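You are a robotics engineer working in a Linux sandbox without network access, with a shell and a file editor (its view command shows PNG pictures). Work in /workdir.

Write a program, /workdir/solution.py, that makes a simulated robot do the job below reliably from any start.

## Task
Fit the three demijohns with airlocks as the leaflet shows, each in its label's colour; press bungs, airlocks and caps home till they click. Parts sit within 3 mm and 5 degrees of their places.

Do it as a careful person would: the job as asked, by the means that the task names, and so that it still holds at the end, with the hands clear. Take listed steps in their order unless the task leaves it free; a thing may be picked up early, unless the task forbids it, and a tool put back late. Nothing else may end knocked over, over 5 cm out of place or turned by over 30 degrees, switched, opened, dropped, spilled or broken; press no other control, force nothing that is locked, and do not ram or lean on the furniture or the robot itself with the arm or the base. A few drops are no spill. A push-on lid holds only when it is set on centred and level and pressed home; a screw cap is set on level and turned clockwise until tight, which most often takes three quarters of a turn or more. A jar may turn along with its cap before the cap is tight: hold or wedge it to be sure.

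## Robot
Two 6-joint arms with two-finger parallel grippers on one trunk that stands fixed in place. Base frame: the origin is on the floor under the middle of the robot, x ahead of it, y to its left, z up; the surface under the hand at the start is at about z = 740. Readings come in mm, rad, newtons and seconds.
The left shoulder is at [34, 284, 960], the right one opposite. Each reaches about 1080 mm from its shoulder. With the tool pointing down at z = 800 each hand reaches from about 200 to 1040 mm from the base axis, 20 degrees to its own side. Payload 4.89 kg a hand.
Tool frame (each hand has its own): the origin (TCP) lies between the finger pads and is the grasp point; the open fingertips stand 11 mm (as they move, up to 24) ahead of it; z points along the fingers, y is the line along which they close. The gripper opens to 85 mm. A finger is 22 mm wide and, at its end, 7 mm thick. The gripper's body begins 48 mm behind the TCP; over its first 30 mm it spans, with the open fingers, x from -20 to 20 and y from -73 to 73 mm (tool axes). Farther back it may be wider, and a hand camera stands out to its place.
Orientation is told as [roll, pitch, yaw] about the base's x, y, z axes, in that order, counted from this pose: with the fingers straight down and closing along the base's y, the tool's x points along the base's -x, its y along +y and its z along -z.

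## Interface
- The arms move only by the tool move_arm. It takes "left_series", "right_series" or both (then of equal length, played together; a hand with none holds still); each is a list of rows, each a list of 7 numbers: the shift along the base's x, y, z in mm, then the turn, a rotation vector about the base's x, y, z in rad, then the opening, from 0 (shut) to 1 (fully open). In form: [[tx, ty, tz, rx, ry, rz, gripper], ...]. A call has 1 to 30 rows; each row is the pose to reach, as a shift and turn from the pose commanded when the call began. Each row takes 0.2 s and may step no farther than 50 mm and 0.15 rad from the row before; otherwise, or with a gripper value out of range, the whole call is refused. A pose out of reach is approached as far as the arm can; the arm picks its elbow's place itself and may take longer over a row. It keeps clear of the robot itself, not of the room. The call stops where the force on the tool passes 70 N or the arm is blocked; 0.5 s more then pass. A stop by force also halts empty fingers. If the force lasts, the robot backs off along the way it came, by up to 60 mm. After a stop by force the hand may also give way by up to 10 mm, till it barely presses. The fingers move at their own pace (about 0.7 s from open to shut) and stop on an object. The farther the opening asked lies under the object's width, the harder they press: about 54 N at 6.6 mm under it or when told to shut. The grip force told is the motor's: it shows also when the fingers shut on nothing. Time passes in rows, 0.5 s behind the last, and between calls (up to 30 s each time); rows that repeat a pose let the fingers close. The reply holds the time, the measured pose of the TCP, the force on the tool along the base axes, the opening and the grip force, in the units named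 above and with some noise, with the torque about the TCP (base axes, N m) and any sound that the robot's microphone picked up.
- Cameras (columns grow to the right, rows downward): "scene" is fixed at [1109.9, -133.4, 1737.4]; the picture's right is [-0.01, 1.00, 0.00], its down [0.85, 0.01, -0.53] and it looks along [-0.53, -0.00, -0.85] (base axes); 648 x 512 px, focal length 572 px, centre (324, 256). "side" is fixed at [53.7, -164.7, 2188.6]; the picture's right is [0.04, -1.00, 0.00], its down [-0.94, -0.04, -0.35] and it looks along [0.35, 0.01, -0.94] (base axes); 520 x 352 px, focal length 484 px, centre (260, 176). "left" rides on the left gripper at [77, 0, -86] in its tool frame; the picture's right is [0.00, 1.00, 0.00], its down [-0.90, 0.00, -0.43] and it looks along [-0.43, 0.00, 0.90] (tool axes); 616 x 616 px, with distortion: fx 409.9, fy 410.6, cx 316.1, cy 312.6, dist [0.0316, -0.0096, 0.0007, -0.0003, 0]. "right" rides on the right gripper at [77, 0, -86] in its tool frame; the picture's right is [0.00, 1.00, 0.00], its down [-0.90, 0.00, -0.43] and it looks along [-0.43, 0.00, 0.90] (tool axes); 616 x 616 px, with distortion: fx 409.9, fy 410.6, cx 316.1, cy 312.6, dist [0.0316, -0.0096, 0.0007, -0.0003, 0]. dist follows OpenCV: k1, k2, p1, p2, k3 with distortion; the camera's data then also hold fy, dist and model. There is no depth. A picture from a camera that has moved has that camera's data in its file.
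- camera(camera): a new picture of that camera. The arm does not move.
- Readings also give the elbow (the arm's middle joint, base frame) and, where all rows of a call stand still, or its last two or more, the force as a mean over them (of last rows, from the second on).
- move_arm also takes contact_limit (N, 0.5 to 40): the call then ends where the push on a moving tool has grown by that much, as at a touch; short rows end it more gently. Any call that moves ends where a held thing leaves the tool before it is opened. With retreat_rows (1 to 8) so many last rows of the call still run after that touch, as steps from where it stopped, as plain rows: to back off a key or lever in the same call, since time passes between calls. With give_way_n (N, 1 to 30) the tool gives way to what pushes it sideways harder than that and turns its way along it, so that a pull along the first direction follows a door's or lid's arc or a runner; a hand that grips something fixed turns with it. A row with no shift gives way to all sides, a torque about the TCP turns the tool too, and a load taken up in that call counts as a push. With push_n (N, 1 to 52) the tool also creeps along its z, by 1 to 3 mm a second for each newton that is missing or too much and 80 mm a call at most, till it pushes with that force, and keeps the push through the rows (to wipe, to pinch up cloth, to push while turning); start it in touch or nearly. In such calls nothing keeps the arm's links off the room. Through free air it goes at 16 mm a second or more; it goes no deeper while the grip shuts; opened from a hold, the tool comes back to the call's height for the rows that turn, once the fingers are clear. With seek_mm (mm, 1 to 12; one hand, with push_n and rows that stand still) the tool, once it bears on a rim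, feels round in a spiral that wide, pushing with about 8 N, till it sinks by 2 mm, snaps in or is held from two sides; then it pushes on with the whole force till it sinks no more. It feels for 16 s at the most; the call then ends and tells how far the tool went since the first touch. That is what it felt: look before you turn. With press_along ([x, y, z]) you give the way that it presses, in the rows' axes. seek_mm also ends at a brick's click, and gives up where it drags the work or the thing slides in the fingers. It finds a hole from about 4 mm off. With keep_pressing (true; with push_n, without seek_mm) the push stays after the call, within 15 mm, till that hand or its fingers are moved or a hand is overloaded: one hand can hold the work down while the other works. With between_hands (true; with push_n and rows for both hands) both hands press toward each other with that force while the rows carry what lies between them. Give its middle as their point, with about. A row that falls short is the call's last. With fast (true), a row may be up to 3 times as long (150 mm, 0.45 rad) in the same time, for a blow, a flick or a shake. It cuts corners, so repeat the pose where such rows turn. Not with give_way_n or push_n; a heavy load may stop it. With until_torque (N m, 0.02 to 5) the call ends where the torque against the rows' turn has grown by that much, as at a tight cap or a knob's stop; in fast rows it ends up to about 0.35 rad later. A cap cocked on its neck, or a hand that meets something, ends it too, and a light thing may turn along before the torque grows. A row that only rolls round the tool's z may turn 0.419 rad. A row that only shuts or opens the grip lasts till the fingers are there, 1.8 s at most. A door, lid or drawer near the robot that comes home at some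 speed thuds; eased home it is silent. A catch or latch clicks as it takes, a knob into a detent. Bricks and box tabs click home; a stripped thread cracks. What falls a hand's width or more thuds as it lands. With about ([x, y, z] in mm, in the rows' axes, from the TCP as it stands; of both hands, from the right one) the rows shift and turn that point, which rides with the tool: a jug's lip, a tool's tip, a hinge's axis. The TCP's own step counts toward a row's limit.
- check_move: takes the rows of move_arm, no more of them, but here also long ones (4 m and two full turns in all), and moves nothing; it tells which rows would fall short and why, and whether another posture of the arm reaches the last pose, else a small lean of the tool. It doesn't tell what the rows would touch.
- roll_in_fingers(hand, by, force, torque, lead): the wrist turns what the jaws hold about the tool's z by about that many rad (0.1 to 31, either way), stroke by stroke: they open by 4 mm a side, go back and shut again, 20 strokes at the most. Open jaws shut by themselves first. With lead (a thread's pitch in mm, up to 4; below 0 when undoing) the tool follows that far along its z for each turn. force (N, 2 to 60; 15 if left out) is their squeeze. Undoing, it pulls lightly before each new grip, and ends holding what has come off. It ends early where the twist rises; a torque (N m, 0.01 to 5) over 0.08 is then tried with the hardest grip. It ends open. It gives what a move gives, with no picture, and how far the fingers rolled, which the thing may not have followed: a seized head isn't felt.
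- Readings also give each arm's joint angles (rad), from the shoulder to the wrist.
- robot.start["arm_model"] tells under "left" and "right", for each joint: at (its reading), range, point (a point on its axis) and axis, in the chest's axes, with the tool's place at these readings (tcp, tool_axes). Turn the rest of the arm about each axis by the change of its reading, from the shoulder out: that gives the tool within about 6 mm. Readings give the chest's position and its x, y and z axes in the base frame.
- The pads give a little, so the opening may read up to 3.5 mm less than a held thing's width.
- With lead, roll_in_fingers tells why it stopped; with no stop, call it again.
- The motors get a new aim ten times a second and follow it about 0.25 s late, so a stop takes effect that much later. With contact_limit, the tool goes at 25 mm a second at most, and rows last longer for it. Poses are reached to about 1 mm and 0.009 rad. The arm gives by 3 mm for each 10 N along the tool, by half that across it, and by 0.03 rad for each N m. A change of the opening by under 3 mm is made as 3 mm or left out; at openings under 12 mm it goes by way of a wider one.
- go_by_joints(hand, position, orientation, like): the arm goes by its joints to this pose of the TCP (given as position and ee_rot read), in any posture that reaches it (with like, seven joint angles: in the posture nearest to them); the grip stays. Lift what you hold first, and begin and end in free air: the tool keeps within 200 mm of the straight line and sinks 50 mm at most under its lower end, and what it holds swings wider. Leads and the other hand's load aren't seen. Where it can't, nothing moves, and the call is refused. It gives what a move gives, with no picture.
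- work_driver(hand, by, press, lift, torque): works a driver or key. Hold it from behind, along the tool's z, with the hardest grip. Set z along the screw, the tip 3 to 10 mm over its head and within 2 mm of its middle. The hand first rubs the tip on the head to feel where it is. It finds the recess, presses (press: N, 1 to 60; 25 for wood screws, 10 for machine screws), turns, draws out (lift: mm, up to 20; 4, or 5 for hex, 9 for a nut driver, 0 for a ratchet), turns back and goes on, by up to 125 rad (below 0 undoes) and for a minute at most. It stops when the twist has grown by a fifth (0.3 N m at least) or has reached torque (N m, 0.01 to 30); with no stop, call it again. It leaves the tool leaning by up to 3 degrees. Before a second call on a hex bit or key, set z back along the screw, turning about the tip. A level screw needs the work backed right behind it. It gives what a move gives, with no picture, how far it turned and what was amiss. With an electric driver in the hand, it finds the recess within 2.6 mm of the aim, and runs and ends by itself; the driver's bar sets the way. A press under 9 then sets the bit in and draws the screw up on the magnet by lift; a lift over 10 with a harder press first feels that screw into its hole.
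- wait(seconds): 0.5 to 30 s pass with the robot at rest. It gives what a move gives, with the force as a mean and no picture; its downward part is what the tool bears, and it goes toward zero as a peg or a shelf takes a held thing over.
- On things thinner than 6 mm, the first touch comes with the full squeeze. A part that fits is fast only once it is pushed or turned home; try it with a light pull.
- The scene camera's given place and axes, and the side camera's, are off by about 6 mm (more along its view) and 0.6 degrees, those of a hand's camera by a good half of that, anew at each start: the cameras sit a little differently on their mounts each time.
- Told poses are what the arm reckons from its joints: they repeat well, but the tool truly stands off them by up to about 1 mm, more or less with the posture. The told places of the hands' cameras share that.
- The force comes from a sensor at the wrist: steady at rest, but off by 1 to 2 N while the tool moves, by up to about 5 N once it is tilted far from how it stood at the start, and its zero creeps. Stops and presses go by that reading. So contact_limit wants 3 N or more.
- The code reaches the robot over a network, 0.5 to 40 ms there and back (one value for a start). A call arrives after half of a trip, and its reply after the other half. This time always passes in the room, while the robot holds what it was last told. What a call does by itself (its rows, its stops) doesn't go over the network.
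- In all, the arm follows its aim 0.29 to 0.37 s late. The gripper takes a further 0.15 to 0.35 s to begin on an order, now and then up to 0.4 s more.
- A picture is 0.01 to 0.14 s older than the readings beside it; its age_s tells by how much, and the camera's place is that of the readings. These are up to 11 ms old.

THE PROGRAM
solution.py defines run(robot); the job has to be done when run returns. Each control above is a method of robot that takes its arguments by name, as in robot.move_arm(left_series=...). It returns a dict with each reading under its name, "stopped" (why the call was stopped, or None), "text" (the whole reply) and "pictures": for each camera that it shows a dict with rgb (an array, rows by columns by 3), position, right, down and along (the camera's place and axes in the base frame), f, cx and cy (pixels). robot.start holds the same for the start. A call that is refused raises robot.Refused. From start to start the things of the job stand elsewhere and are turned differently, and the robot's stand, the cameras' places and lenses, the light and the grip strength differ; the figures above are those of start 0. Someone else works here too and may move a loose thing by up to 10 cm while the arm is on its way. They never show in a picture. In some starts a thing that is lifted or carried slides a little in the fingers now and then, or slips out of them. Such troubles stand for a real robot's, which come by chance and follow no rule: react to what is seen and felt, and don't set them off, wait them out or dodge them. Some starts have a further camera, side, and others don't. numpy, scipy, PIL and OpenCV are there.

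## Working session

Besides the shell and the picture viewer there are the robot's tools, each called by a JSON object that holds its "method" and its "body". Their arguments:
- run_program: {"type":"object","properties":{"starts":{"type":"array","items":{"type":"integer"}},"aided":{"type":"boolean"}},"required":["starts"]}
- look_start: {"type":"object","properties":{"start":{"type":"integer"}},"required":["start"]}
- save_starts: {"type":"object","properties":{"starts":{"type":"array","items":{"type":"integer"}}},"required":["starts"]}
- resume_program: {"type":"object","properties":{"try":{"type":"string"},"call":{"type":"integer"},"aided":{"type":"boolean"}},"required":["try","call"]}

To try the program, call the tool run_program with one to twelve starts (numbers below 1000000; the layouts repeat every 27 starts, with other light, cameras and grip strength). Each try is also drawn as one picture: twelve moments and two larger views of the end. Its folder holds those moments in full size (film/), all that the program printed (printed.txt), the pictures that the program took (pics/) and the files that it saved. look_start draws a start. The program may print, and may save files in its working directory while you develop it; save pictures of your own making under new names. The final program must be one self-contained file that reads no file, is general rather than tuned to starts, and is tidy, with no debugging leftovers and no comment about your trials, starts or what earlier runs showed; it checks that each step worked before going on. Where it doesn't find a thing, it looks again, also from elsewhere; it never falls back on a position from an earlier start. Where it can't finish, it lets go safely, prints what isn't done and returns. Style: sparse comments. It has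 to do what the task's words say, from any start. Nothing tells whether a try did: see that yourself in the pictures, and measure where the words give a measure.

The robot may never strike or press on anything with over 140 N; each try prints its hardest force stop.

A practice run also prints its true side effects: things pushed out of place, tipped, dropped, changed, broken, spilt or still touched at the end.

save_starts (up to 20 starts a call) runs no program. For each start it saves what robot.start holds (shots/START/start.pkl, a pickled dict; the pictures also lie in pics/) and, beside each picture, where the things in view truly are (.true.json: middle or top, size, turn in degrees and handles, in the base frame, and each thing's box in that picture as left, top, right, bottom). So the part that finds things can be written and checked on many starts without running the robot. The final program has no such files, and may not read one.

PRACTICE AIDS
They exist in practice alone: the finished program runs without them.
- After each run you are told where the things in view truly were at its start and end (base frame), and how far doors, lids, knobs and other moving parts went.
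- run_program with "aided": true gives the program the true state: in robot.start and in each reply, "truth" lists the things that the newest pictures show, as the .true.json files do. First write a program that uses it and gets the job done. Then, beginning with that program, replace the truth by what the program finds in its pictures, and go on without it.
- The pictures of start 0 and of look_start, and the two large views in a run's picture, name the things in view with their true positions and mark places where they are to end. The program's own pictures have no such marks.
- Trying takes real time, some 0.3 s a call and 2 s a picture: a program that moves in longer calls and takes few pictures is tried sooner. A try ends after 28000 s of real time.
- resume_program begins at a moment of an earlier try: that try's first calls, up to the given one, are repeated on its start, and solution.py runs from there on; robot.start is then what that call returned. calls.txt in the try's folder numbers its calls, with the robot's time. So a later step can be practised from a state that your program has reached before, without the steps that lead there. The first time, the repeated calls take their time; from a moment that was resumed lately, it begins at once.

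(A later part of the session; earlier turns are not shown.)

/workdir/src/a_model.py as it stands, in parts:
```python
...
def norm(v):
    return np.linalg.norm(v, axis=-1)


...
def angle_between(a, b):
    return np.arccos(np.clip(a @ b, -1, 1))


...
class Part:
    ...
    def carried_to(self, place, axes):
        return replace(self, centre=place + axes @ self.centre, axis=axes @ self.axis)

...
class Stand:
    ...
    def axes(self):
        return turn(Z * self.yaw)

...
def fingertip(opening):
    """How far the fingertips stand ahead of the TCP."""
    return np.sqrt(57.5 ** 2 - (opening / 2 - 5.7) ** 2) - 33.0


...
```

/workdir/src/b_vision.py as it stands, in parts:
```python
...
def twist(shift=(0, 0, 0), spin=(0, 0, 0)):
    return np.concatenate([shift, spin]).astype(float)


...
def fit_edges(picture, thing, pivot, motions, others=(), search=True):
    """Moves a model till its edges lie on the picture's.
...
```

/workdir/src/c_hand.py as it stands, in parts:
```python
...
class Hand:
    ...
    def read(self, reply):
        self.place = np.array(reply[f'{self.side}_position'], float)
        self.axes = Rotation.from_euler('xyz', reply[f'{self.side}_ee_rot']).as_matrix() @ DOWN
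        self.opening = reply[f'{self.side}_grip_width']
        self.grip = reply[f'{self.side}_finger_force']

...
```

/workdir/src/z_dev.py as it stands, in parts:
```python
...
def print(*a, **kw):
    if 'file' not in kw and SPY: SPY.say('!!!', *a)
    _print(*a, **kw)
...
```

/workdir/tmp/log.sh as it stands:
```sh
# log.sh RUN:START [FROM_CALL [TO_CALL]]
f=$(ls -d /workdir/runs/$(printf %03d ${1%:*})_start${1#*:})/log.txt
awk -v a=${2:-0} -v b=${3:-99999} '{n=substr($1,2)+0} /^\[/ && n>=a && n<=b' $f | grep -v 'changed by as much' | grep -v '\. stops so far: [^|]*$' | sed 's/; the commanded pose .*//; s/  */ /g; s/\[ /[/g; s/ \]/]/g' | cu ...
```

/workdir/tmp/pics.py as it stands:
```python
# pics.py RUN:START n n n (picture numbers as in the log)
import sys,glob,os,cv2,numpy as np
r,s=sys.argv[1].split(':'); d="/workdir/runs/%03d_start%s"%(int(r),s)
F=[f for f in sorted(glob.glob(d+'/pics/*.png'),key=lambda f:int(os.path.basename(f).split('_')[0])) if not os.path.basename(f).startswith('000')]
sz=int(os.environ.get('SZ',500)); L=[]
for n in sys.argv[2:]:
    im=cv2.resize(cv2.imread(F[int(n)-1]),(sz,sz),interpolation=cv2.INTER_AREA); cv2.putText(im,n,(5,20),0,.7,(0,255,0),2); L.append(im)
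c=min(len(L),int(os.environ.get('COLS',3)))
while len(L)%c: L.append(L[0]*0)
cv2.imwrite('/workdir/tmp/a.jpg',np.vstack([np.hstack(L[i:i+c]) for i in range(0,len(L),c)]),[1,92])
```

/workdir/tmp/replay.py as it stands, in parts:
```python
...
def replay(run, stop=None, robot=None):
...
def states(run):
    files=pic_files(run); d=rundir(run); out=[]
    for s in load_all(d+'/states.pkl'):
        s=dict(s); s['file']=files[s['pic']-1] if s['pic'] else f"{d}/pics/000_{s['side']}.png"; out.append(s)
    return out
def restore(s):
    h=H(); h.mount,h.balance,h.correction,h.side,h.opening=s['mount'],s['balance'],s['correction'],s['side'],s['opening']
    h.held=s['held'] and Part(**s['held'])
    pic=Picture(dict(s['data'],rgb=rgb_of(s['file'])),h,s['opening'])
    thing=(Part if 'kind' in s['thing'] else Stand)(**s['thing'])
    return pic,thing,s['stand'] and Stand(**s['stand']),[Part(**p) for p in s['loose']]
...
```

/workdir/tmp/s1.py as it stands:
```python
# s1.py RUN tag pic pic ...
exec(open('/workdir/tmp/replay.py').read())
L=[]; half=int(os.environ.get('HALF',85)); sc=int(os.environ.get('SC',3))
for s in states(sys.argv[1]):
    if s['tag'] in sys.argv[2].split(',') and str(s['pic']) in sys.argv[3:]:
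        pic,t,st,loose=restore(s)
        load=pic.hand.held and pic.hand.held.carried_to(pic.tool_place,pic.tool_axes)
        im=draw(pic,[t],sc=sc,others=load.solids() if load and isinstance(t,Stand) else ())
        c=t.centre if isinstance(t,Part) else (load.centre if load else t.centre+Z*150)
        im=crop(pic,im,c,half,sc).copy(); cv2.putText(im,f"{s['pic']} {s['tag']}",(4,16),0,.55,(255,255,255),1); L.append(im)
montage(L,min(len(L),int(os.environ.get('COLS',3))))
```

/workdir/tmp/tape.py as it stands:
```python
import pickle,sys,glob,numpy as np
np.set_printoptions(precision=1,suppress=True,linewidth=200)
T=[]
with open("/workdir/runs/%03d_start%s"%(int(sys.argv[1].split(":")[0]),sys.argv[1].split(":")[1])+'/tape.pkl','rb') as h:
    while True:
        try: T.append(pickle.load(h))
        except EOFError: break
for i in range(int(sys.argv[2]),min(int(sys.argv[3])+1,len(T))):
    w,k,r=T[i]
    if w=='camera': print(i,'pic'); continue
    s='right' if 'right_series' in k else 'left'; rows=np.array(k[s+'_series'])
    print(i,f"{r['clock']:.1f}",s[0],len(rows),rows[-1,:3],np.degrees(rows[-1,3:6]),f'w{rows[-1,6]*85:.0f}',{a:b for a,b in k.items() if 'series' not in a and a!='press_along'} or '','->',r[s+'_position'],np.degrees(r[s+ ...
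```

View /workdir/tmp/b.jpg

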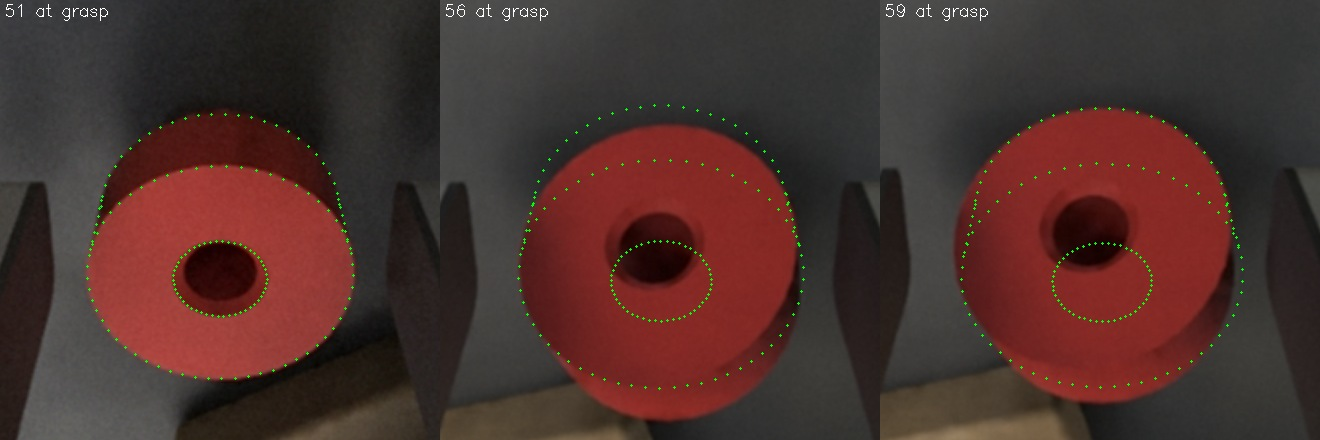

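View /workdir/tmp/a.jpg

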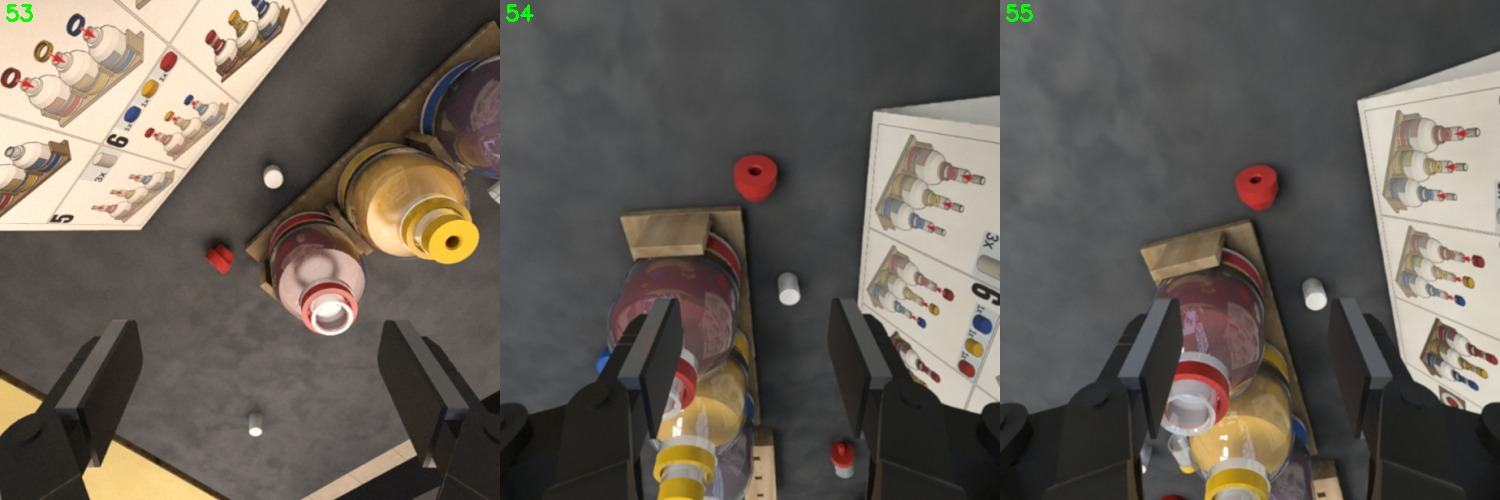

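```bash
cd /workdir && n=$(grep -m1 'blue airlock is not in' runs/015_start12/log.txt | sed 's/^\[\([0-9]*\).*/\1/'); bash tmp/log.sh 15:12 $((n-6)) $((n+14)) | grep -v ' stand '; grep room runs/015_start*/log.txt | cut -c1-150; python tmp/tape.py 15:12 $((n-4)) $((n+1)) | cut -c1-200; python tmp/pics.py 15:12 68 69 70
```

```text
[213 p57 476s] grasp right [686.1 -627.8 778.5] hover [27.4 26.8 93.6] z [-3.9 -3.8 -8.4] x [-8.8 4.1 2.2] gap 15 held [10. 0. 25.9] fits err [0.1 0.3 0.] tilt 90/90
[215 p58 481s] at grasp 0.79/175 0.66 [667.3 -633.7 759.] err [0.3 0.3 0.] tilt 90/90
[217 p58 484s] !!! Trying again: the blue airlock is not in the fingers
[218 p58 484s] . stops so far: 1, the hardest at 70 N | stopped in row 1 (right hand): the held thing left the tool
[224 p61 498s] !!! Trying again: there is no free grasp of the blue airlock
[229 p64 514s] !!! Trying again: there is no free grasp of the blue airlock
runs/015_start1/log.txt:[57 p21 152s] room far 1210.0 right -775.0 leaflet 1005.0 missing {}
runs/015_start12/log.txt:[61 p22 185s] room far 1210.0 right -745.0 leaflet 975.0 missing {}
runs/015_start2/log.txt:[53 p20 137s] room far 1110.0 right -750.0 leaflet 855.0 missing {}
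runs/015_start3/log.txt:[60 p21 159s] room far 1210.0 right -850.0 leaflet 975.0 missing {}
runs/015_start4/log.txt:[53 p21 128s] room far 1160.0 right -700.0 leaflet 950.0 missing {}
runs/015_start5/log.txt:[44 p18 108s] room far 1210.0 right -905.0 leaflet 1000.0 missing {}
runs/015_start7/log.txt:[43 p18 105s] room far 1115.0 right -850.0 leaflet 890.0 missing {}
runs/015_start8/log.txt:[61 p21 175s] room far 1260.0 right -750.0 leaflet 1035.0 missing {}
213 476.3 r 2 [1.  1.2 0.4] [-0.   0.3  1.5] w47  -> [714.0, -601.2, 871.8] [-30.7  13.2 -25. ] F [1.1, 0.8, 0.9] 46.7 0.0  
214 481.2 r 5 [-27.9 -26.6 -93.3] [0. 0. 0.] w47 {'contact_limit': 7.0} -> [685.7, -627.6, 779.1] [-30.7  13.2 -25. ] F [1.2, 0.9, 0.8] 46.7 0.1  
215 pic
216 482.8 r 1 [0. 0. 0.] [0. 0. 0.] w30  -> [685.7, -627.6, 779.1] [-30.7  13.2 -25. ] F [1.0, 0.5, 0.6] 37.6 55.9  
217 484.0 r 3 [ 0.   0.  34.4] [0. 0. 0.] w30  -> [685.8, -627.9, 813.6] [-30.7  13.2 -25. ] F [0.6, 0.7, -0.4] 36.1 1.8  
218 484.4 r 1 [ 6.2  5.9 28.8] [0. 0. 0.] w30 {'contact_limit': 25} -> [685.8, -627.9, 813.7] [-30.7  13.2 -25. ] F [0.6, 1.1, 0.3] 27.4 0.1 STOP 
```

View /workdir/tmp/a.jpg

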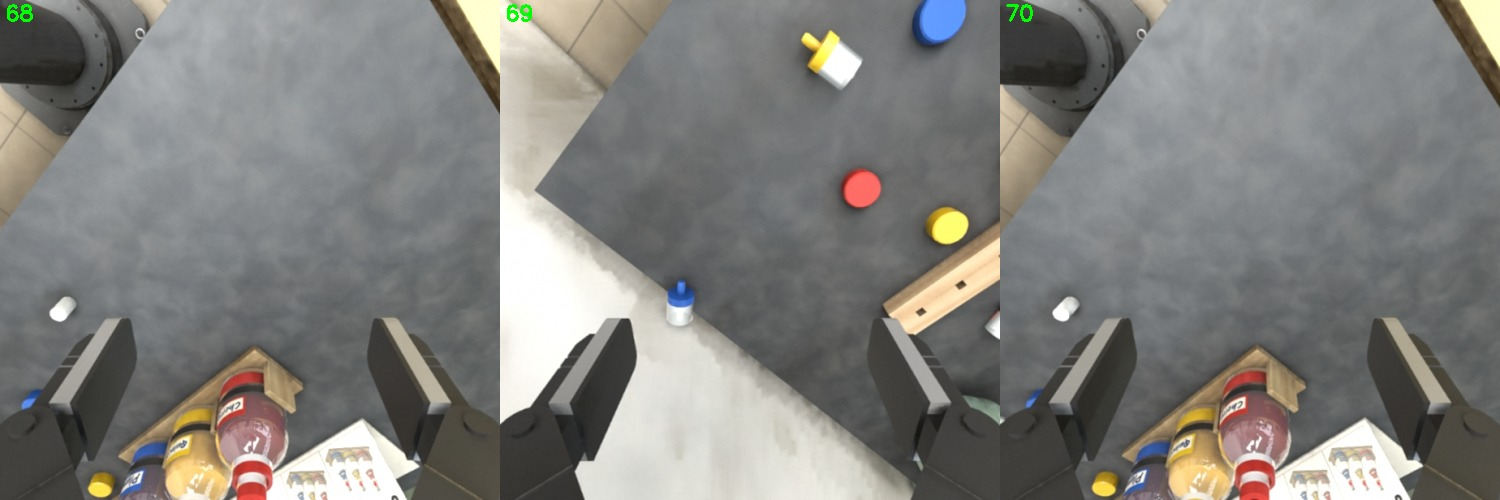

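```bash
cd /workdir && for r in 15:8 15:4; do f=runs/015_start${r#*:}/log.txt; for n in $(grep '!!! Trying' $f | sed 's/^\[\([0-9]*\).*/\1/'); do echo "--- $r $n"; bash tmp/log.sh $r $((n-5)) $((n+1)) | grep -v ' stand '; python tmp/tape.py $r $n $n | cut -c1-200; done; done; cp runs/015_start5/room.png tmp/b.png
```

```text
--- 15:8 435
[430 p105 938s] seat right [820.6 -19.2 994.5] hover [-12.1 -3.2 74.4] z [2.4 0.6 -9.7] x [-9.4 -2.5 -2.5] gap 38 held [5.2 0. 18.3] 
[432 p106 941s] hold 0.84/171 moved [-0.1 -0. 0.1] -0.2deg err [0.5 0.3 -0.6] tilt 0/0 w 44.8 46.1
[432 p106 941s] mouth right 0.68/261 [820. -139.5] 0.1 err [0. 0.5] 0.1
[432 p106 941s] aimed off [0.6 -0.1 25.6]
[433 p106 944s] descended 1.0 0.8 7.0 F [-0.2, 0.1, -0.2] w 44.8 44.8
[434 p106 946s] . heard: snap
[434 p106 946s] pushed -0.8 click F [-2.7, -1.5, 39.9] w 44.8 44.9
[435 p106 947s] !!! Trying again: the right hand fell short
435 947.0 r 1 [ 0.   0.  16.6] [0. 0. 0.] w56  -> [819.6, -18.8, 984.9] [ -0.1 -14.6  15.1] F [0.8, 0.8, -0.9] 56.0 0.1  
--- 15:8 487
[487 p127 1063s] !!! Trying again: the red cap is not on the table
487 pic
--- 15:8 495
[493 p129 1072s] touched 1.0 0.9 F [0.2, -0.2, 2.1] w 23.7 0.4
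[494 p129 1073s] pressed 0.6 F [-0.2, 1.0, 45.9] w 24.3 3.8
[495 p129 1074s] !!! Trying again: the left hand fell short
495 1074.5 l 3 [ 0.   0.  44.6] [0. 0. 0.] w24  -> [823.5, -21.5, 1029.1] [  0.  -15.1 -14.6] F [0.7, -0.1, 0.9] 23.7 0.1  
--- 15:8 504
[502 p131 1084s] touched 1.0 0.9 F [0.7, 0.1, 2.6] w 23.7 0.4
[503 p131 1086s] pressed 0.4 F [0.0, -0.8, 46.3] w 24.3 3.8
[504 p131 1087s] !!! Trying again: the left hand fell short
504 1087.0 l 3 [ 0.   0.  44.8] [0. 0. 0.] w24  -> [823.4, -21.3, 1029.3] [  0.  -15.  -15.1] F [0.8, 0.0, 1.3] 23.7 0.1  
--- 15:4 77
[72 p28 191s] hold 0.48/224 moved [-1.5 -0.5 1.1] -5.7deg err [1.3 -0.2 -1.7] tilt 6/5 w 53.9 30.3
[72 p28 191s] mouth left 0.56/197 [721.2 -89.9] 0.0 err [1.2 0.1] 0.0
[74 p29 192s] hold 0.60/236 moved [-1.3 -0.3 3.1] 2.7deg err [2. -1.1 -5.2] tilt 3/11 w 53.9 31.3
[74 p29 192s] mouth left 0.63/173 [720.6 -89.3] 0.0 err [0.6 0.7] 0.0
[76 p29 194s] aimed off [0.2 -0.6 24.8]
[77 p29 198s] descended 0.0 -3.6 22.0 F [-0.5, -1.3, 2.7] w 53.9 30.9
[77 p29 198s] !!! Trying again: the blue collar finds no seat
77 197.6 l 12 [ -0.2   0.6 -29.8] [-0.2 -0.2 -0.1] w49 {'contact_limit': 4} -> [720.4, -208.7, 918.6] [-0.4 23.2 89.3] F [-0.5, -1.3, 2.7] 53.9 30.9  
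```

View /workdir/tmp/b.png

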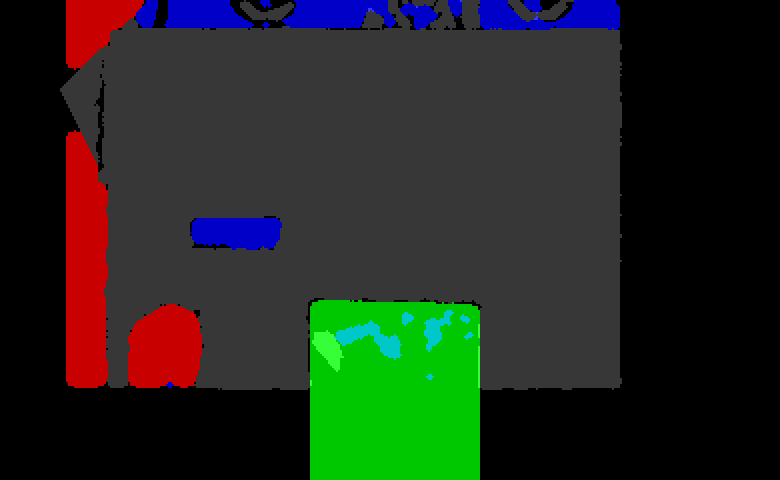

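```bash
cd /workdir && bash tmp/log.sh 15:4 58 92 | grep -v ' stand '; HALF=130 SC=2 COLS=3 python tmp/s1.py 15:4 hold 27 28 29
```

```text
[62 p25 171s] grasp left [721.7 254.5 764.1] hover [-30. 8. 150.9] z [2.5 -0.7 -9.7] x [9.3 -2.5 2.6] gap 39 held [-5. 0. 17.4] fits err [1.3 0.6 0.] tilt 0/0
[64 p26 177s] at grasp 0.78/237 0.99 [721.5 254.9 746.] err [1.5 0.9 0.] tilt 0/0
[69 p27 187s] hold 0.43/231 moved [-1. 0.6 0.7] -5.1deg err [0.2 -0.7 -0.7] tilt 5/0 w 53.9 30.5
[70 p27 188s] seat left [721.9 -209.3 917.3] hover [0. 17.2 75.] z [-0. -3.4 -9.4] x [-0. -9.4 3.4] gap 26 held [-6. 0.6 18.4] 
[72 p28 191s] hold 0.48/224 moved [-1.5 -0.5 1.1] -5.7deg err [1.3 -0.2 -1.7] tilt 6/5 w 53.9 30.3
[72 p28 191s] mouth left 0.56/197 [721.2 -89.9] 0.0 err [1.2 0.1] 0.0
[74 p29 192s] hold 0.60/236 moved [-1.3 -0.3 3.1] 2.7deg err [2. -1.1 -5.2] tilt 3/11 w 53.9 31.3
[74 p29 192s] mouth left 0.63/173 [720.6 -89.3] 0.0 err [0.6 0.7] 0.0
[76 p29 194s] aimed off [0.2 -0.6 24.8]
[77 p29 198s] descended 0.0 -3.6 22.0 F [-0.5, -1.3, 2.7] w 53.9 30.9
[77 p29 198s] !!! Trying again: the blue collar finds no seat
[80 p30 203s] found left 0.68/679 [720.4 -90.1] 0.1 err [0.4 -0.1] 0.1
[80 p30 203s] hold 0.59/236 moved [-0.1 0.1 -0.3] -2.0deg err [2.9 1.4 -5.2] tilt 25/18 w 53.9 30.4
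[82 p31 207s] hold 0.57/223 moved [-0.2 -0. 0.2] -0.2deg err [1. -0.3 -5.8] tilt 0/7 w 53.9 30.9
[83 p31 211s] seat left [721.2 -208.8 922.2] hover [5.5 20.6 73.2] z [-1.1 -4.1 -9.] x [-2.3 -8.7 4.3] gap 30 held [-9.1 -0.2 22.4] 
[85 p32 214s] hold 0.58/223 moved [-0.2 -0. 0.2] -0.0deg err [2.2 -0.6 -5.9] tilt 0/7 w 53.9 30.6
[85 p32 214s] mouth left 0.60/186 [721.9 -90.2] 0.1 err [1.9 -0.2] 0.1
[86 p32 215s] aimed off [0.2 -0.3 25.6]
[87 p32 216s] descended 1.0 16.3 22.0 F [-0.4, -0.1, -0.9] w 53.9 30.9
[89 p33 218s] hold 0.75/236 moved [1.5 0.1 -4.1] 3.3deg err [1.3 -0.3 -0.9] tilt 3/4 w 53.9 30.5
[89 p33 218s] mouth left 0.57/188 [721.1 -90.2] 0.1 err [1.1 -0.2] 0.1
[90 p33 219s] aimed off [0.1 0.4 24.9]
[91 p33 221s] descended 1.0 19.0 22.0 F [-0.3, 0.5, -0.4] w 53.9 31.0
```

View /workdir/tmp/a.jpg

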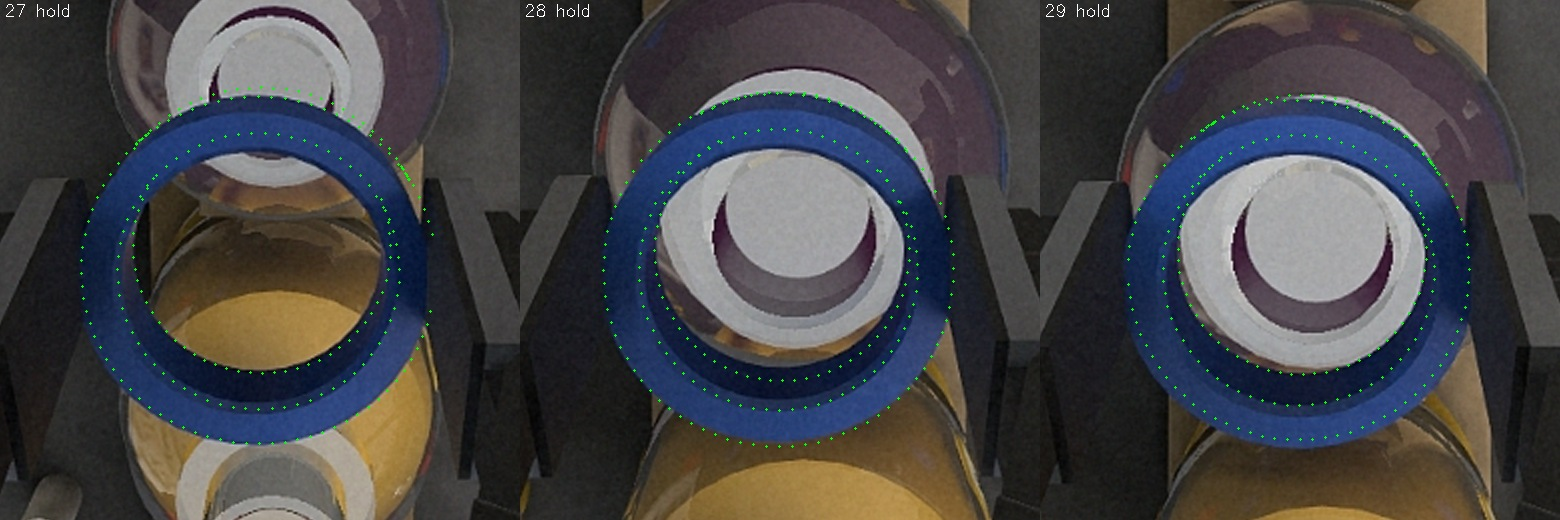

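```bash
cd /workdir && cat > tmp/t6.py <<'E'
exec(open('/workdir/tmp/replay.py').read())
note=lambda *a:None
R={}
for run in sys.argv[1:]:
  prev=None
  for s in states(run):
    if s['tag']=='at grasp': prev='new'
    if s['tag']!='hold' or prev!='new': continue
    prev=None
    pic,t,st,lo=restore(s); place,axes=pic.tool_place,pic.tool_axes
    load=pic.hand.held.carried_to(place,axes); closing=axes[:,1]
    tp=[p for p in s['truth'] if p['name'].endswith(load.kind) and norm(p['centre']-load.centre)<15]
    if not tp: continue
    pivot = place + axes[:, 2] * (fingertip(pic.opening) - 8)
    across = np.cross(closing, load.axis) * (4 if load.kind == 'airlock' else 0.3)
    mot=[twist(load.axis * 5), twist(across), twist(spin=closing * 0.1), twist(closing * 0.6)]
    a=fit_edges(pic,load,pivot,mot,search=False); b=fit_edges(pic,load,pivot,mot)
    def e(p): return [norm(p.centre-tp[0]['centre']),abs(np.degrees(angle_between(p.axis,Z))-tp[0]['tilt'])]
    row=e(load)+e(a.thing)+[a.support]+e(b.thing)+[b.support]
    R.setdefault(load.kind,[]).append(row)
    if max(row[0],row[2],row[5])>2.2 or max(row[1],row[3],row[6])>3: print(run,s['pic'],load.kind,np.round(row,2).tolist())
for k,v in R.items(): v=np.array(v); print(k,len(v),'mean',v.mean(0).round(2).tolist(),'max',v.max(0).round(2).tolist())
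E
python tmp/t6.py 13:0 14:3 14:8 14:16 14:19 15:1 15:2 15:3 15:4 15:8 15:12
```

```text
14:3 57 airlock [2.23, 0.49, 2.55, 0.56, 0.75, 2.57, 0.55, 0.73]
14:8 64 airlock [0.87, 0.66, 2.27, 0.28, 0.76, 2.27, 0.28, 0.76]
14:19 34 collar [2.44, 0.2, 1.88, 0.22, 0.71, 1.83, 0.3, 0.72]
14:19 39 bung [3.72, 0.71, 3.76, 0.71, 0.42, 3.73, 0.13, 0.45]
14:19 107 cap [0.84, 179.72, 0.88, 179.71, 0.65, 0.35, 177.81, 0.72]
15:3 19 float [1.58, 0.3, 1.84, 3.72, 0.34, 0.84, 0.51, 0.66]
15:3 67 airlock [1.25, 0.27, 2.57, 0.26, 0.69, 2.58, 0.28, 0.68]
15:4 27 collar [1.73, 0.34, 2.88, 5.77, 0.46, 1.0, 4.84, 0.43]
15:4 80 float [2.23, 0.18, 1.02, 5.21, 0.61, 1.02, 5.19, 0.61]
15:8 65 airlock [2.82, 0.16, 3.5, 1.34, 0.36, 1.46, 0.18, 0.72]
collar 36 mean [1.08, 0.33, 1.13, 0.62, 0.77, 1.06, 0.53, 0.78] max [2.44, 0.86, 2.88, 5.77, 0.89, 1.83, 4.84, 0.9]
bung 33 mean [1.05, 0.38, 1.0, 0.97, 0.45, 1.16, 0.81, 0.46] max [3.72, 0.91, 3.76, 1.84, 0.53, 3.73, 1.66, 0.55]
airlock 26 mean [1.05, 0.43, 1.41, 0.47, 0.75, 1.32, 0.41, 0.77] max [2.82, 0.86, 3.5, 1.34, 0.9, 2.58, 0.85, 0.9]
float 21 mean [1.02, 0.38, 1.09, 0.8, 0.68, 1.03, 0.69, 0.7] max [2.23, 0.91, 1.84, 5.21, 0.83, 1.73, 5.19, 0.82]
cap 19 mean [0.93, 9.74, 1.13, 9.78, 0.79, 1.15, 9.69, 0.8] max [1.49, 179.72, 1.73, 179.71, 0.86, 1.85, 177.81, 0.86]
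```

```bash
cd /workdir && wc -l src/*.py && cat src/a_model.py
```

```text
  436 src/a_model.py
  432 src/b_vision.py
  101 src/c_hand.py
  409 src/d_scene.py
  533 src/e_job.py
   88 src/z_dev.py
 1999 total
"""Fits three demijohns with collar, bung, airlock, bell float and dust cap.

Lengths are in mm, angles in rad and places in the base frame, unless said otherwise.
"""
import itertools
import re
from collections import Counter
from contextlib import suppress
from copy import copy
from dataclasses import dataclass, replace
from functools import cached_property, lru_cache
from typing import NamedTuple

import cv2
import numpy as np
from scipy import ndimage
from scipy.optimize import least_squares
from scipy.sparse.csgraph import dijkstra
from scipy.spatial.transform import Rotation

X, Y, Z = np.eye(3)
DOWN = np.diag([-1.0, 1.0, -1.0])
TABLE = 740.0
WIDEST, PRESSING = 85.0, 24.0    # openings of the gripper
COLOURS = ('red', 'yellow', 'blue')


class Setback(Exception):
    """A step did not work out and has to be tried afresh."""


class Astray(Setback):
    """The stand seems not to be where it was."""


class Blocked(Setback):
    """There is no free grasp of a part."""


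class Awkward(Setback):
    """The part lies in the fingers so that it can't be fitted."""


# ---------------------------------------------------------------- geometry

def norm(v):
    return np.linalg.norm(v, axis=-1)


def unit(v):
    return v / np.maximum(norm(v), 1e-9)[..., None]


def turn(vector):
    return Rotation.from_rotvec(vector).as_matrix()


def heading(angle):
    return np.array([np.cos(angle), np.sin(angle), 0.0])


def bearing(v):
    return np.arctan2(v[1], v[0])


def crosswise(axis):
    a = unit(np.cross(axis, X if abs(axis[0]) < 0.7 else Y))
    return a, np.cross(axis, a)


def angle_between(a, b):
    return np.arccos(np.clip(a @ b, -1, 1))


def turn_between(a, b):
    """Rotation vectors that take the axes a to the axes b."""
    return Rotation.from_matrix(b @ np.swapaxes(a, -1, -2)).as_rotvec()


def table_grid(xs, ys):
    return np.stack([*np.meshgrid(xs, ys, indexing='ij'), np.full((len(xs), len(ys)), TABLE)], -1)


def slab(start, ray, low, high):
    ray = np.where(abs(ray) < 1e-9, 1e-9, ray)
    a, b = (low - start) / ray, (high - start) / ray
    return np.minimum(a, b), np.maximum(a, b)


def circle(centre, axis, radius, step=2.0):
    """Points and tangents."""
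    angle = np.linspace(0, 2 * np.pi, max(12, int(2 * np.pi * radius / step)), endpoint=False)
    a, b = crosswise(axis)
    radial = np.outer(np.cos(angle), a) + np.outer(np.sin(angle), b)
    return centre + radius * radial, np.cross(axis, radial)


def line(a, b, step=2.0):
    """Points and tangents."""
    count = max(1, int(norm(b - a) / step))
    return (a + np.outer((np.arange(count) + 0.5) / count, b - a), np.tile(unit(b - a), (count, 1)))


def joined(curves):
    return tuple(np.concatenate(column) for column in zip(*curves))


class Tube(NamedTuple):
    foot: np.ndarray
    axis: np.ndarray
    length: float
    outer: float
    inner: float = 0.0

    def ends(self, radius):
        ring = circle(self.foot, self.axis, radius, radius / 4)[0]
        return ring, ring + self.length * self.axis

    def corners(self):
        return np.concatenate(self.ends(self.outer))

    def distance(self, points):
        d = points - self.foot
        along = d @ self.axis
        radial = norm(d - along[..., None] * self.axis) - self.outer
        axial = np.maximum(-along, along - self.length)
        return (np.hypot(np.maximum(radial, 0), np.maximum(axial, 0))
                + np.minimum(np.maximum(radial, axial), 0))

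    def hides(self, points, eye, skin=0.3):
        start, ray = points - self.foot, eye - points
        height, rise = start @ self.axis, ray @ self.axis
        a, b = start - np.outer(height, self.axis), ray - np.outer(rise, self.axis)
        first, last = np.clip(slab(height, rise, skin, self.length - skin), 0, 1)
        nearest = np.clip(-(a * b).sum(-1) / ((b * b).sum(-1) + 1e-9), first, last)
        least, *ends = (norm(a + t[:, None] * b) for t in (nearest, first, last))
        return (first < last) & (least < self.outer - skin) & (np.maximum(*ends) > self.inner + skin)

    def flanks(self, eye):
        """The two straight lines of the outline."""
        flat = eye - self.foot - self.axis * ((eye - self.foot) @ self.axis)
        if norm(flat) < 1.2 * self.outer:
            return []
        cos, u = self.outer / norm(flat), unit(flat)
        feet = [self.foot + self.outer * (cos * u + s * np.sqrt(1 - cos ** 2) * np.cross(self.axis, u))
                for s in (-1, 1)]
        return [line(foot, foot + self.length * self.axis) for foot in feet]


class Box(NamedTuple):
    centre: np.ndarray
    axes: np.ndarray
    half: np.ndarray

    def lattice(self, step):
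        grids = [np.linspace(-h, h, int(np.ceil(2 * h / step)) + 1) for h in self.half]
        return self.centre + np.array(list(itertools.product(*grids))) @ self.axes.T

    def corners(self):
        return self.lattice(1e4)

    def distance(self, points):
        d = abs((points - self.centre) @ self.axes) - self.half
        return norm(np.maximum(d, 0)) + np.minimum(d.max(-1), 0)

    def hides(self, points, eye, skin=0.3):
        first, last = slab((points - self.centre) @ self.axes, (eye - points) @ self.axes,
                           skin - self.half, self.half - skin)
        return np.maximum(first.max(-1), 0) < np.minimum(last.min(-1), 1)


def hidden(points, eye, solids):
    result = np.zeros(len(points), bool)
    for solid in solids:
        result |= solid.hides(points, eye)
    return result


# ---------------------------------------------------------------- the things of the job

class Kind(NamedTuple):
    tubes: tuple    # (outer radius, inner radius, from, to), counted from the foot
    rims: tuple     # (radius, height) of the edges that show
    radius: float
    length: float
    seat: float     # height of the foot over the table once fitted
    mouth: float    # height of the foot over the table where it begins to engage
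    entered: float  # how far above its seat it may be pushed without feeling round first
    proud: float    # how far above its seat it may be let go
    depth: float    # how far below its top the fingers may reach while it is fitted
    squeeze: float  # how far under its width the fingers are told to close
    push: float     # N, while it is held; 0 for a part that does not click

    @property
    def travel(self):
        return self.mouth - self.seat

    @property
    def poised(self):
        """How far above its seat it leaves the mouth in view."""
        return max(self.travel + 6, 26)


KINDS = {
    'collar': Kind(((27, 21.5, 0, 12),), ((27, 0), (27, 12), (21.5, 0), (21.5, 12)),
                   27, 12, 152, 174, 0, 4, 10.5, 5, 0),
    'bung': Kind(((14, 6, 0, 14), (19, 6, 14, 28)), ((19, 13.5), (19, 28), (6.7, 28), (12.5, 0)),
                 19, 28, 160, 174, 11.5, 9, 13, 8, 20),
    'airlock': Kind(((5.2, 0, 0, 20), (19, 0, 20, 32), (19, 16, 32, 64), (5, 0, 32, 68)),
                    ((19, 20), (19, 32), (19, 64), (16, 64)), 19, 68, 168, 188, 14, 4, 36, 8, 50),
    'float': Kind(((11.2, 0, 0, 29.7), (10, 0, 29.7, 31)), ((11.2, 0), (11.2, 29.7), (10, 31)),
                  11, 31, 208, 236, 0, 9, 8, 4, 0),
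    'cap': Kind(((23, 0, 0, 19), (21, 0, 19, 21)), ((23, 0), (23, 19), (21, 21)),
                23, 21, 225, 232, 9, 3.5, 17, 9, 45),
}
STEPS = tuple(KINDS)


@dataclass(frozen=True, eq=False)
class Part:
    kind: str
    colour: str
    centre: np.ndarray
    axis: np.ndarray    # from its foot to its top
    score: float = 1.0

    def __str__(self):
        return f'{self.colour} {self.kind}'

    @property
    def shape(self):
        return KINDS[self.kind]

    @property
    def lying(self):
        return bool(abs(self.axis[2]) < 0.7)

    @property
    def upset(self):
        """Airlocks are laid out on their sides, the other parts upright."""
        return not self.lying if self.kind == 'airlock' else bool(self.axis[2] < 0.7)

    def at(self, height):
        return self.centre + (height - self.shape.length / 2) * self.axis

    def moved(self, shift, spin, pivot):
        R = turn(spin)
        return replace(self, centre=pivot + R @ (self.centre - pivot) + shift, axis=R @ self.axis)

    def seen_from(self, place, axes):
        return replace(self, centre=(self.centre - place) @ axes, axis=self.axis @ axes)

    def carried_to(self, place, axes):
        return replace(self, centre=place + axes @ self.centre, axis=axes @ self.axis)

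    def solids(self):
        return [Tube(self.at(low), self.axis, high - low, outer, inner)
                for outer, inner, low, high in self.shape.tubes]

    def edges(self, eye):
        rims = [circle(self.at(height), self.axis, radius, min(2.0, radius / 8))
                for radius, height in self.shape.rims]
        return joined(rims + [f for tube in self.solids()[:3] for f in tube.flanks(eye)])


def resting(kind, colour, spot, axis):
    """A part that rests on the table with its middle over the spot."""
    part = Part(kind, colour, np.array([spot[0], spot[1], TABLE]), axis)
    lowest = min(min(tube.foot[2], tube.foot[2] + tube.length * axis[2])
                 - tube.outer * np.hypot(axis[0], axis[1]) for tube in part.solids())
    return replace(part, centre=part.centre + Z * (TABLE - lowest))


@dataclass(frozen=True, eq=False)
class Stand:
    centre: np.ndarray
    yaw: float          # the row of demijohns runs along the y of this heading
    colours: tuple
    fitted: frozenset = frozenset()    # (colour, kind)
    focus: str = ''     # the one demijohn whose edges count

    SPACING = 120.0
    BOARD = np.array([60.0, 185.0, 5.0])
    BELLY = ((55, 10, 100), (53, 100, 110), (49, 110, 120), (44, 120, 129), (36, 129, 142))
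    NECK = ((28, 0, 142, 152), (19, 15, 152, 174))

    @property
    def axes(self):
        return turn(Z * self.yaw)

    @property
    def top(self):
        return TABLE + max([174] + [KINDS[k].seat + KINDS[k].length for _, k in self.fitted])

    def jar(self, colour):
        return self.centre + self.axes[:, 1] * self.SPACING * (self.colours.index(colour) - 1)

    def seat(self, kind, colour):
        shape = KINDS[kind]
        return Part(kind, 'white' if kind == 'float' else colour,
                    self.jar(colour) + Z * (shape.seat + shape.length / 2), Z)

    def hull(self, margin=0.0):
        height = (self.top - TABLE) / 2
        return Box(self.centre + Z * height, self.axes, np.append(self.BOARD[:2] + margin, height))

    def with_parts(self, parts):
        return replace(self, fitted=self.fitted | set(parts))

    def without(self, kind, colour):
        return replace(self, fitted=self.fitted - {(colour, kind)})

    def moved(self, shift, spin, pivot):
        return replace(self, centre=pivot + turn(spin) @ (self.centre - pivot) + shift,
                       yaw=self.yaw + spin[2])

    def neck(self, colour):
        return [Tube(self.jar(colour) + Z * low, Z, high - low, outer, inner)
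                for outer, inner, low, high in self.NECK]

    def solids(self):
        solids = [Box(self.centre + Z * self.BOARD[2], self.axes, self.BOARD)]
        solids += [Box(self.centre + self.axes @ [0, y, 40], self.axes, np.array([35.0, 5, 30]))
                   for y in self.SPACING * (np.arange(4) - 1.5)]
        for colour in self.colours:
            solids += [Tube(self.jar(colour) + Z * low, Z, high - low, radius)
                       for radius, low, high in self.BELLY] + self.neck(colour)
        return solids + [s for colour, kind in self.fitted for s in self.seat(kind, colour).solids()]

    def edges(self, eye):
        corners = [self.centre + self.axes @ (self.BOARD * [x, y, 2])
                   for x, y in ((-1, -1), (1, -1), (1, 1), (-1, 1))]
        curves = [] if self.focus else [line(corners[i - 1], corners[i], 5.0) for i in range(4)]
        for colour in [self.focus] if self.focus else self.colours:
            rims = [(19, 174), (15, 174)] * ((colour, 'bung') not in self.fitted)
            rims += [(28, 152)] * ((colour, 'collar') not in self.fitted)
            curves += [circle(self.jar(colour) + Z * height, Z, radius) for radius, height in rims]
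            curves += [f for tube in self.neck(colour) for f in tube.flanks(eye)]
            curves += [self.seat(kind, colour).edges(eye) for kind in ('bung', 'airlock', 'cap')
                       if (colour, kind) in self.fitted]
        return joined(curves)


# ---------------------------------------------------------------- the robot's shape

def fingertip(opening):
    """How far the fingertips stand ahead of the TCP."""
    return np.sqrt(57.5 ** 2 - (opening / 2 - 5.7) ** 2) - 33.0


def gripper_boxes(opening):
    """In the tool frame: the two pads, the other links, and the camera with its fittings."""
    h, tip = opening / 2, fingertip(opening)
    knee, crank = (h + 25, tip - 50), (58 + 0.07 * opening, -63 - 0.29 * opening)
    bars = [((h + 3.5, tip), (h + 3.5, tip - 38), 3.5, 11), ((h + 9.5, tip - 6), (h + 9.5, tip - 44), 3.5, 10),
            ((h + 2, tip - 43), (h + 30, tip - 51), 7, 15), (knee, crank, 7, 12),
            ((h + 7, tip - 44), (13, -78), 7, 20), ((0, -60), (30, -60), 12, 20)]
    boxes = []
    for (a, b, thick, wide), side in itertools.product(bars, (1, -1)):
        a, b = np.array([0, side * a[0], a[1]]), np.array([0, side * b[0], b[1]])
        along = unit(b - a)
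        boxes.append(Box((a + b) / 2, np.stack([X, np.cross(along, X), along], 1),
                         np.array([wide, thick, norm(b - a) / 2])))
    return boxes + [Box(np.array([-44.0, 0, -104]), np.eye(3), np.array([13.0, 18, 22])),
                    Box(np.array([81.0, 0, -98]), turn(-Y * 0.44), np.array([14.0, 18, 13]))]


@lru_cache(maxsize=64)
def gripper_points(opening, step):
    """Points in the fingertips, and in the rest of the gripper."""
    clouds = [box.lattice(step) for box in gripper_boxes(opening)]
    return np.concatenate(clouds[:4]), np.concatenate(clouds[4:])


class Kinematics:
    """Closed-form model of one arm, elbow up.

    A posture is (heading, shoulder, elbow, wrist rise, wrist side tilt, tool roll).
    """

    def __init__(self, model, chest):
        point, axis = np.array(model['point']), np.array(model['axis'])
        lateral = axis[1]
        self.base = point[0] + chest
        self.upper = norm(np.cross(point[3] - point[1], lateral))
        self.fore = norm(np.cross(point[4] - point[3], lateral))
        self.offset = (point[5] - point[0]) @ lateral
        self.upper_offset = (point[1] - point[0]) @ lateral
        self.wrist = abs((point[6] - point[5]) @ axis[5])
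        self.tool = abs((np.array(model['tcp']) - point[5]) @ axis[6])
        self.limit = np.array(model['range'])[:, 1]

    def inverse(self, place, axes):
        """Postures for poses, and whether each is comfortably within reach."""
        z = axes[..., 2]
        d = place - self.tool * z - self.base
        flat = np.maximum(np.hypot(d[..., 0], d[..., 1]), abs(self.offset))
        head = np.arctan2(d[..., 1], d[..., 0]) - np.arcsin(self.offset / flat)
        u = np.stack([np.cos(head), np.sin(head), 0 * head], -1)
        n = np.cross(Z, u)
        a = unit(np.cross(z, n))
        rise = np.arctan2(a[..., 2], (a * u).sum(-1))
        side = np.arcsin(np.clip((z * n).sum(-1), -1, 1))
        roll = np.arctan2((axes[..., 1] * a).sum(-1), -(axes[..., 0] * a).sum(-1))
        e = d - self.wrist * a
        out, up = (e * u).sum(-1), e[..., 2]
        bend = (out ** 2 + up ** 2 - self.upper ** 2 - self.fore ** 2) / (2 * self.upper * self.fore)
        elbow = np.arccos(np.clip(bend, -1, 1))
        shoulder = np.arctan2(out, up) - np.arctan2(self.fore * np.sin(elbow),
                                                    self.upper + self.fore * np.cos(elbow))
        ok = ((abs(head) < 1.6) & (shoulder > -0.7) & (shoulder < self.limit[1] - 0.1)
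              & (elbow > 0.28) & (elbow < self.limit[3] - 0.25) & (flat > abs(self.offset) + 90)
              & (shoulder + elbow + rise < self.limit[4] - 0.2) & (rise > -1.0) & (rise < 1.85)
              & (abs(side) < 1.0) & (abs(roll) < self.limit[6] - 0.06))
        return np.stack([head, shoulder, elbow, rise, side, roll], -1), ok

    def forward(self, posture):
        """Tool place, tool axes, and the centres and radii of balls that fill the arm."""
        head, shoulder, elbow, rise, side, roll = (v[..., None] for v in np.moveaxis(posture, -1, 0))
        u = np.cos(head) * X + np.sin(head) * Y
        n = np.cross(Z, u)
        knee = self.base + self.upper * (np.sin(shoulder) * u + np.cos(shoulder) * Z)
        fore = np.sin(shoulder + elbow) * u + np.cos(shoulder + elbow) * Z
        wrist1 = knee + self.fore * fore
        a = np.cos(rise) * u + np.sin(rise) * Z
        wrist2 = wrist1 + self.offset * n
        wrist3 = wrist2 + self.wrist * a
        z = np.cos(side) * np.cross(n, a) + np.sin(side) * n
        x = np.sin(roll) * np.cross(a, z) - np.cos(roll) * a
        upper, housing = self.upper_offset * n, 0.3 * self.offset * n
        links = [(self.base + upper, knee + upper, 58, 10), (knee + upper, knee, 60, 4), (knee, wrist1, 43, 12),
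                 (wrist1 + 30 * fore - housing, wrist1 + 30 * fore + housing, 55, 2), (wrist1 - housing, wrist2, 44, 5),
                 (wrist2 - 12 * a, wrist3 + 8 * a, 44, 5), (wrist3 - 20 * z, wrist3 + 132 * z, 41, 8)]
        balls = np.concatenate([np.linspace(p, q, count, axis=-2) for p, q, _, count in links], -2)
        radii = np.concatenate([[radius] * count for _, _, radius, count in links])
        return wrist3 + self.tool * z, np.stack([x, np.cross(z, x), z], -1), balls, radii
```

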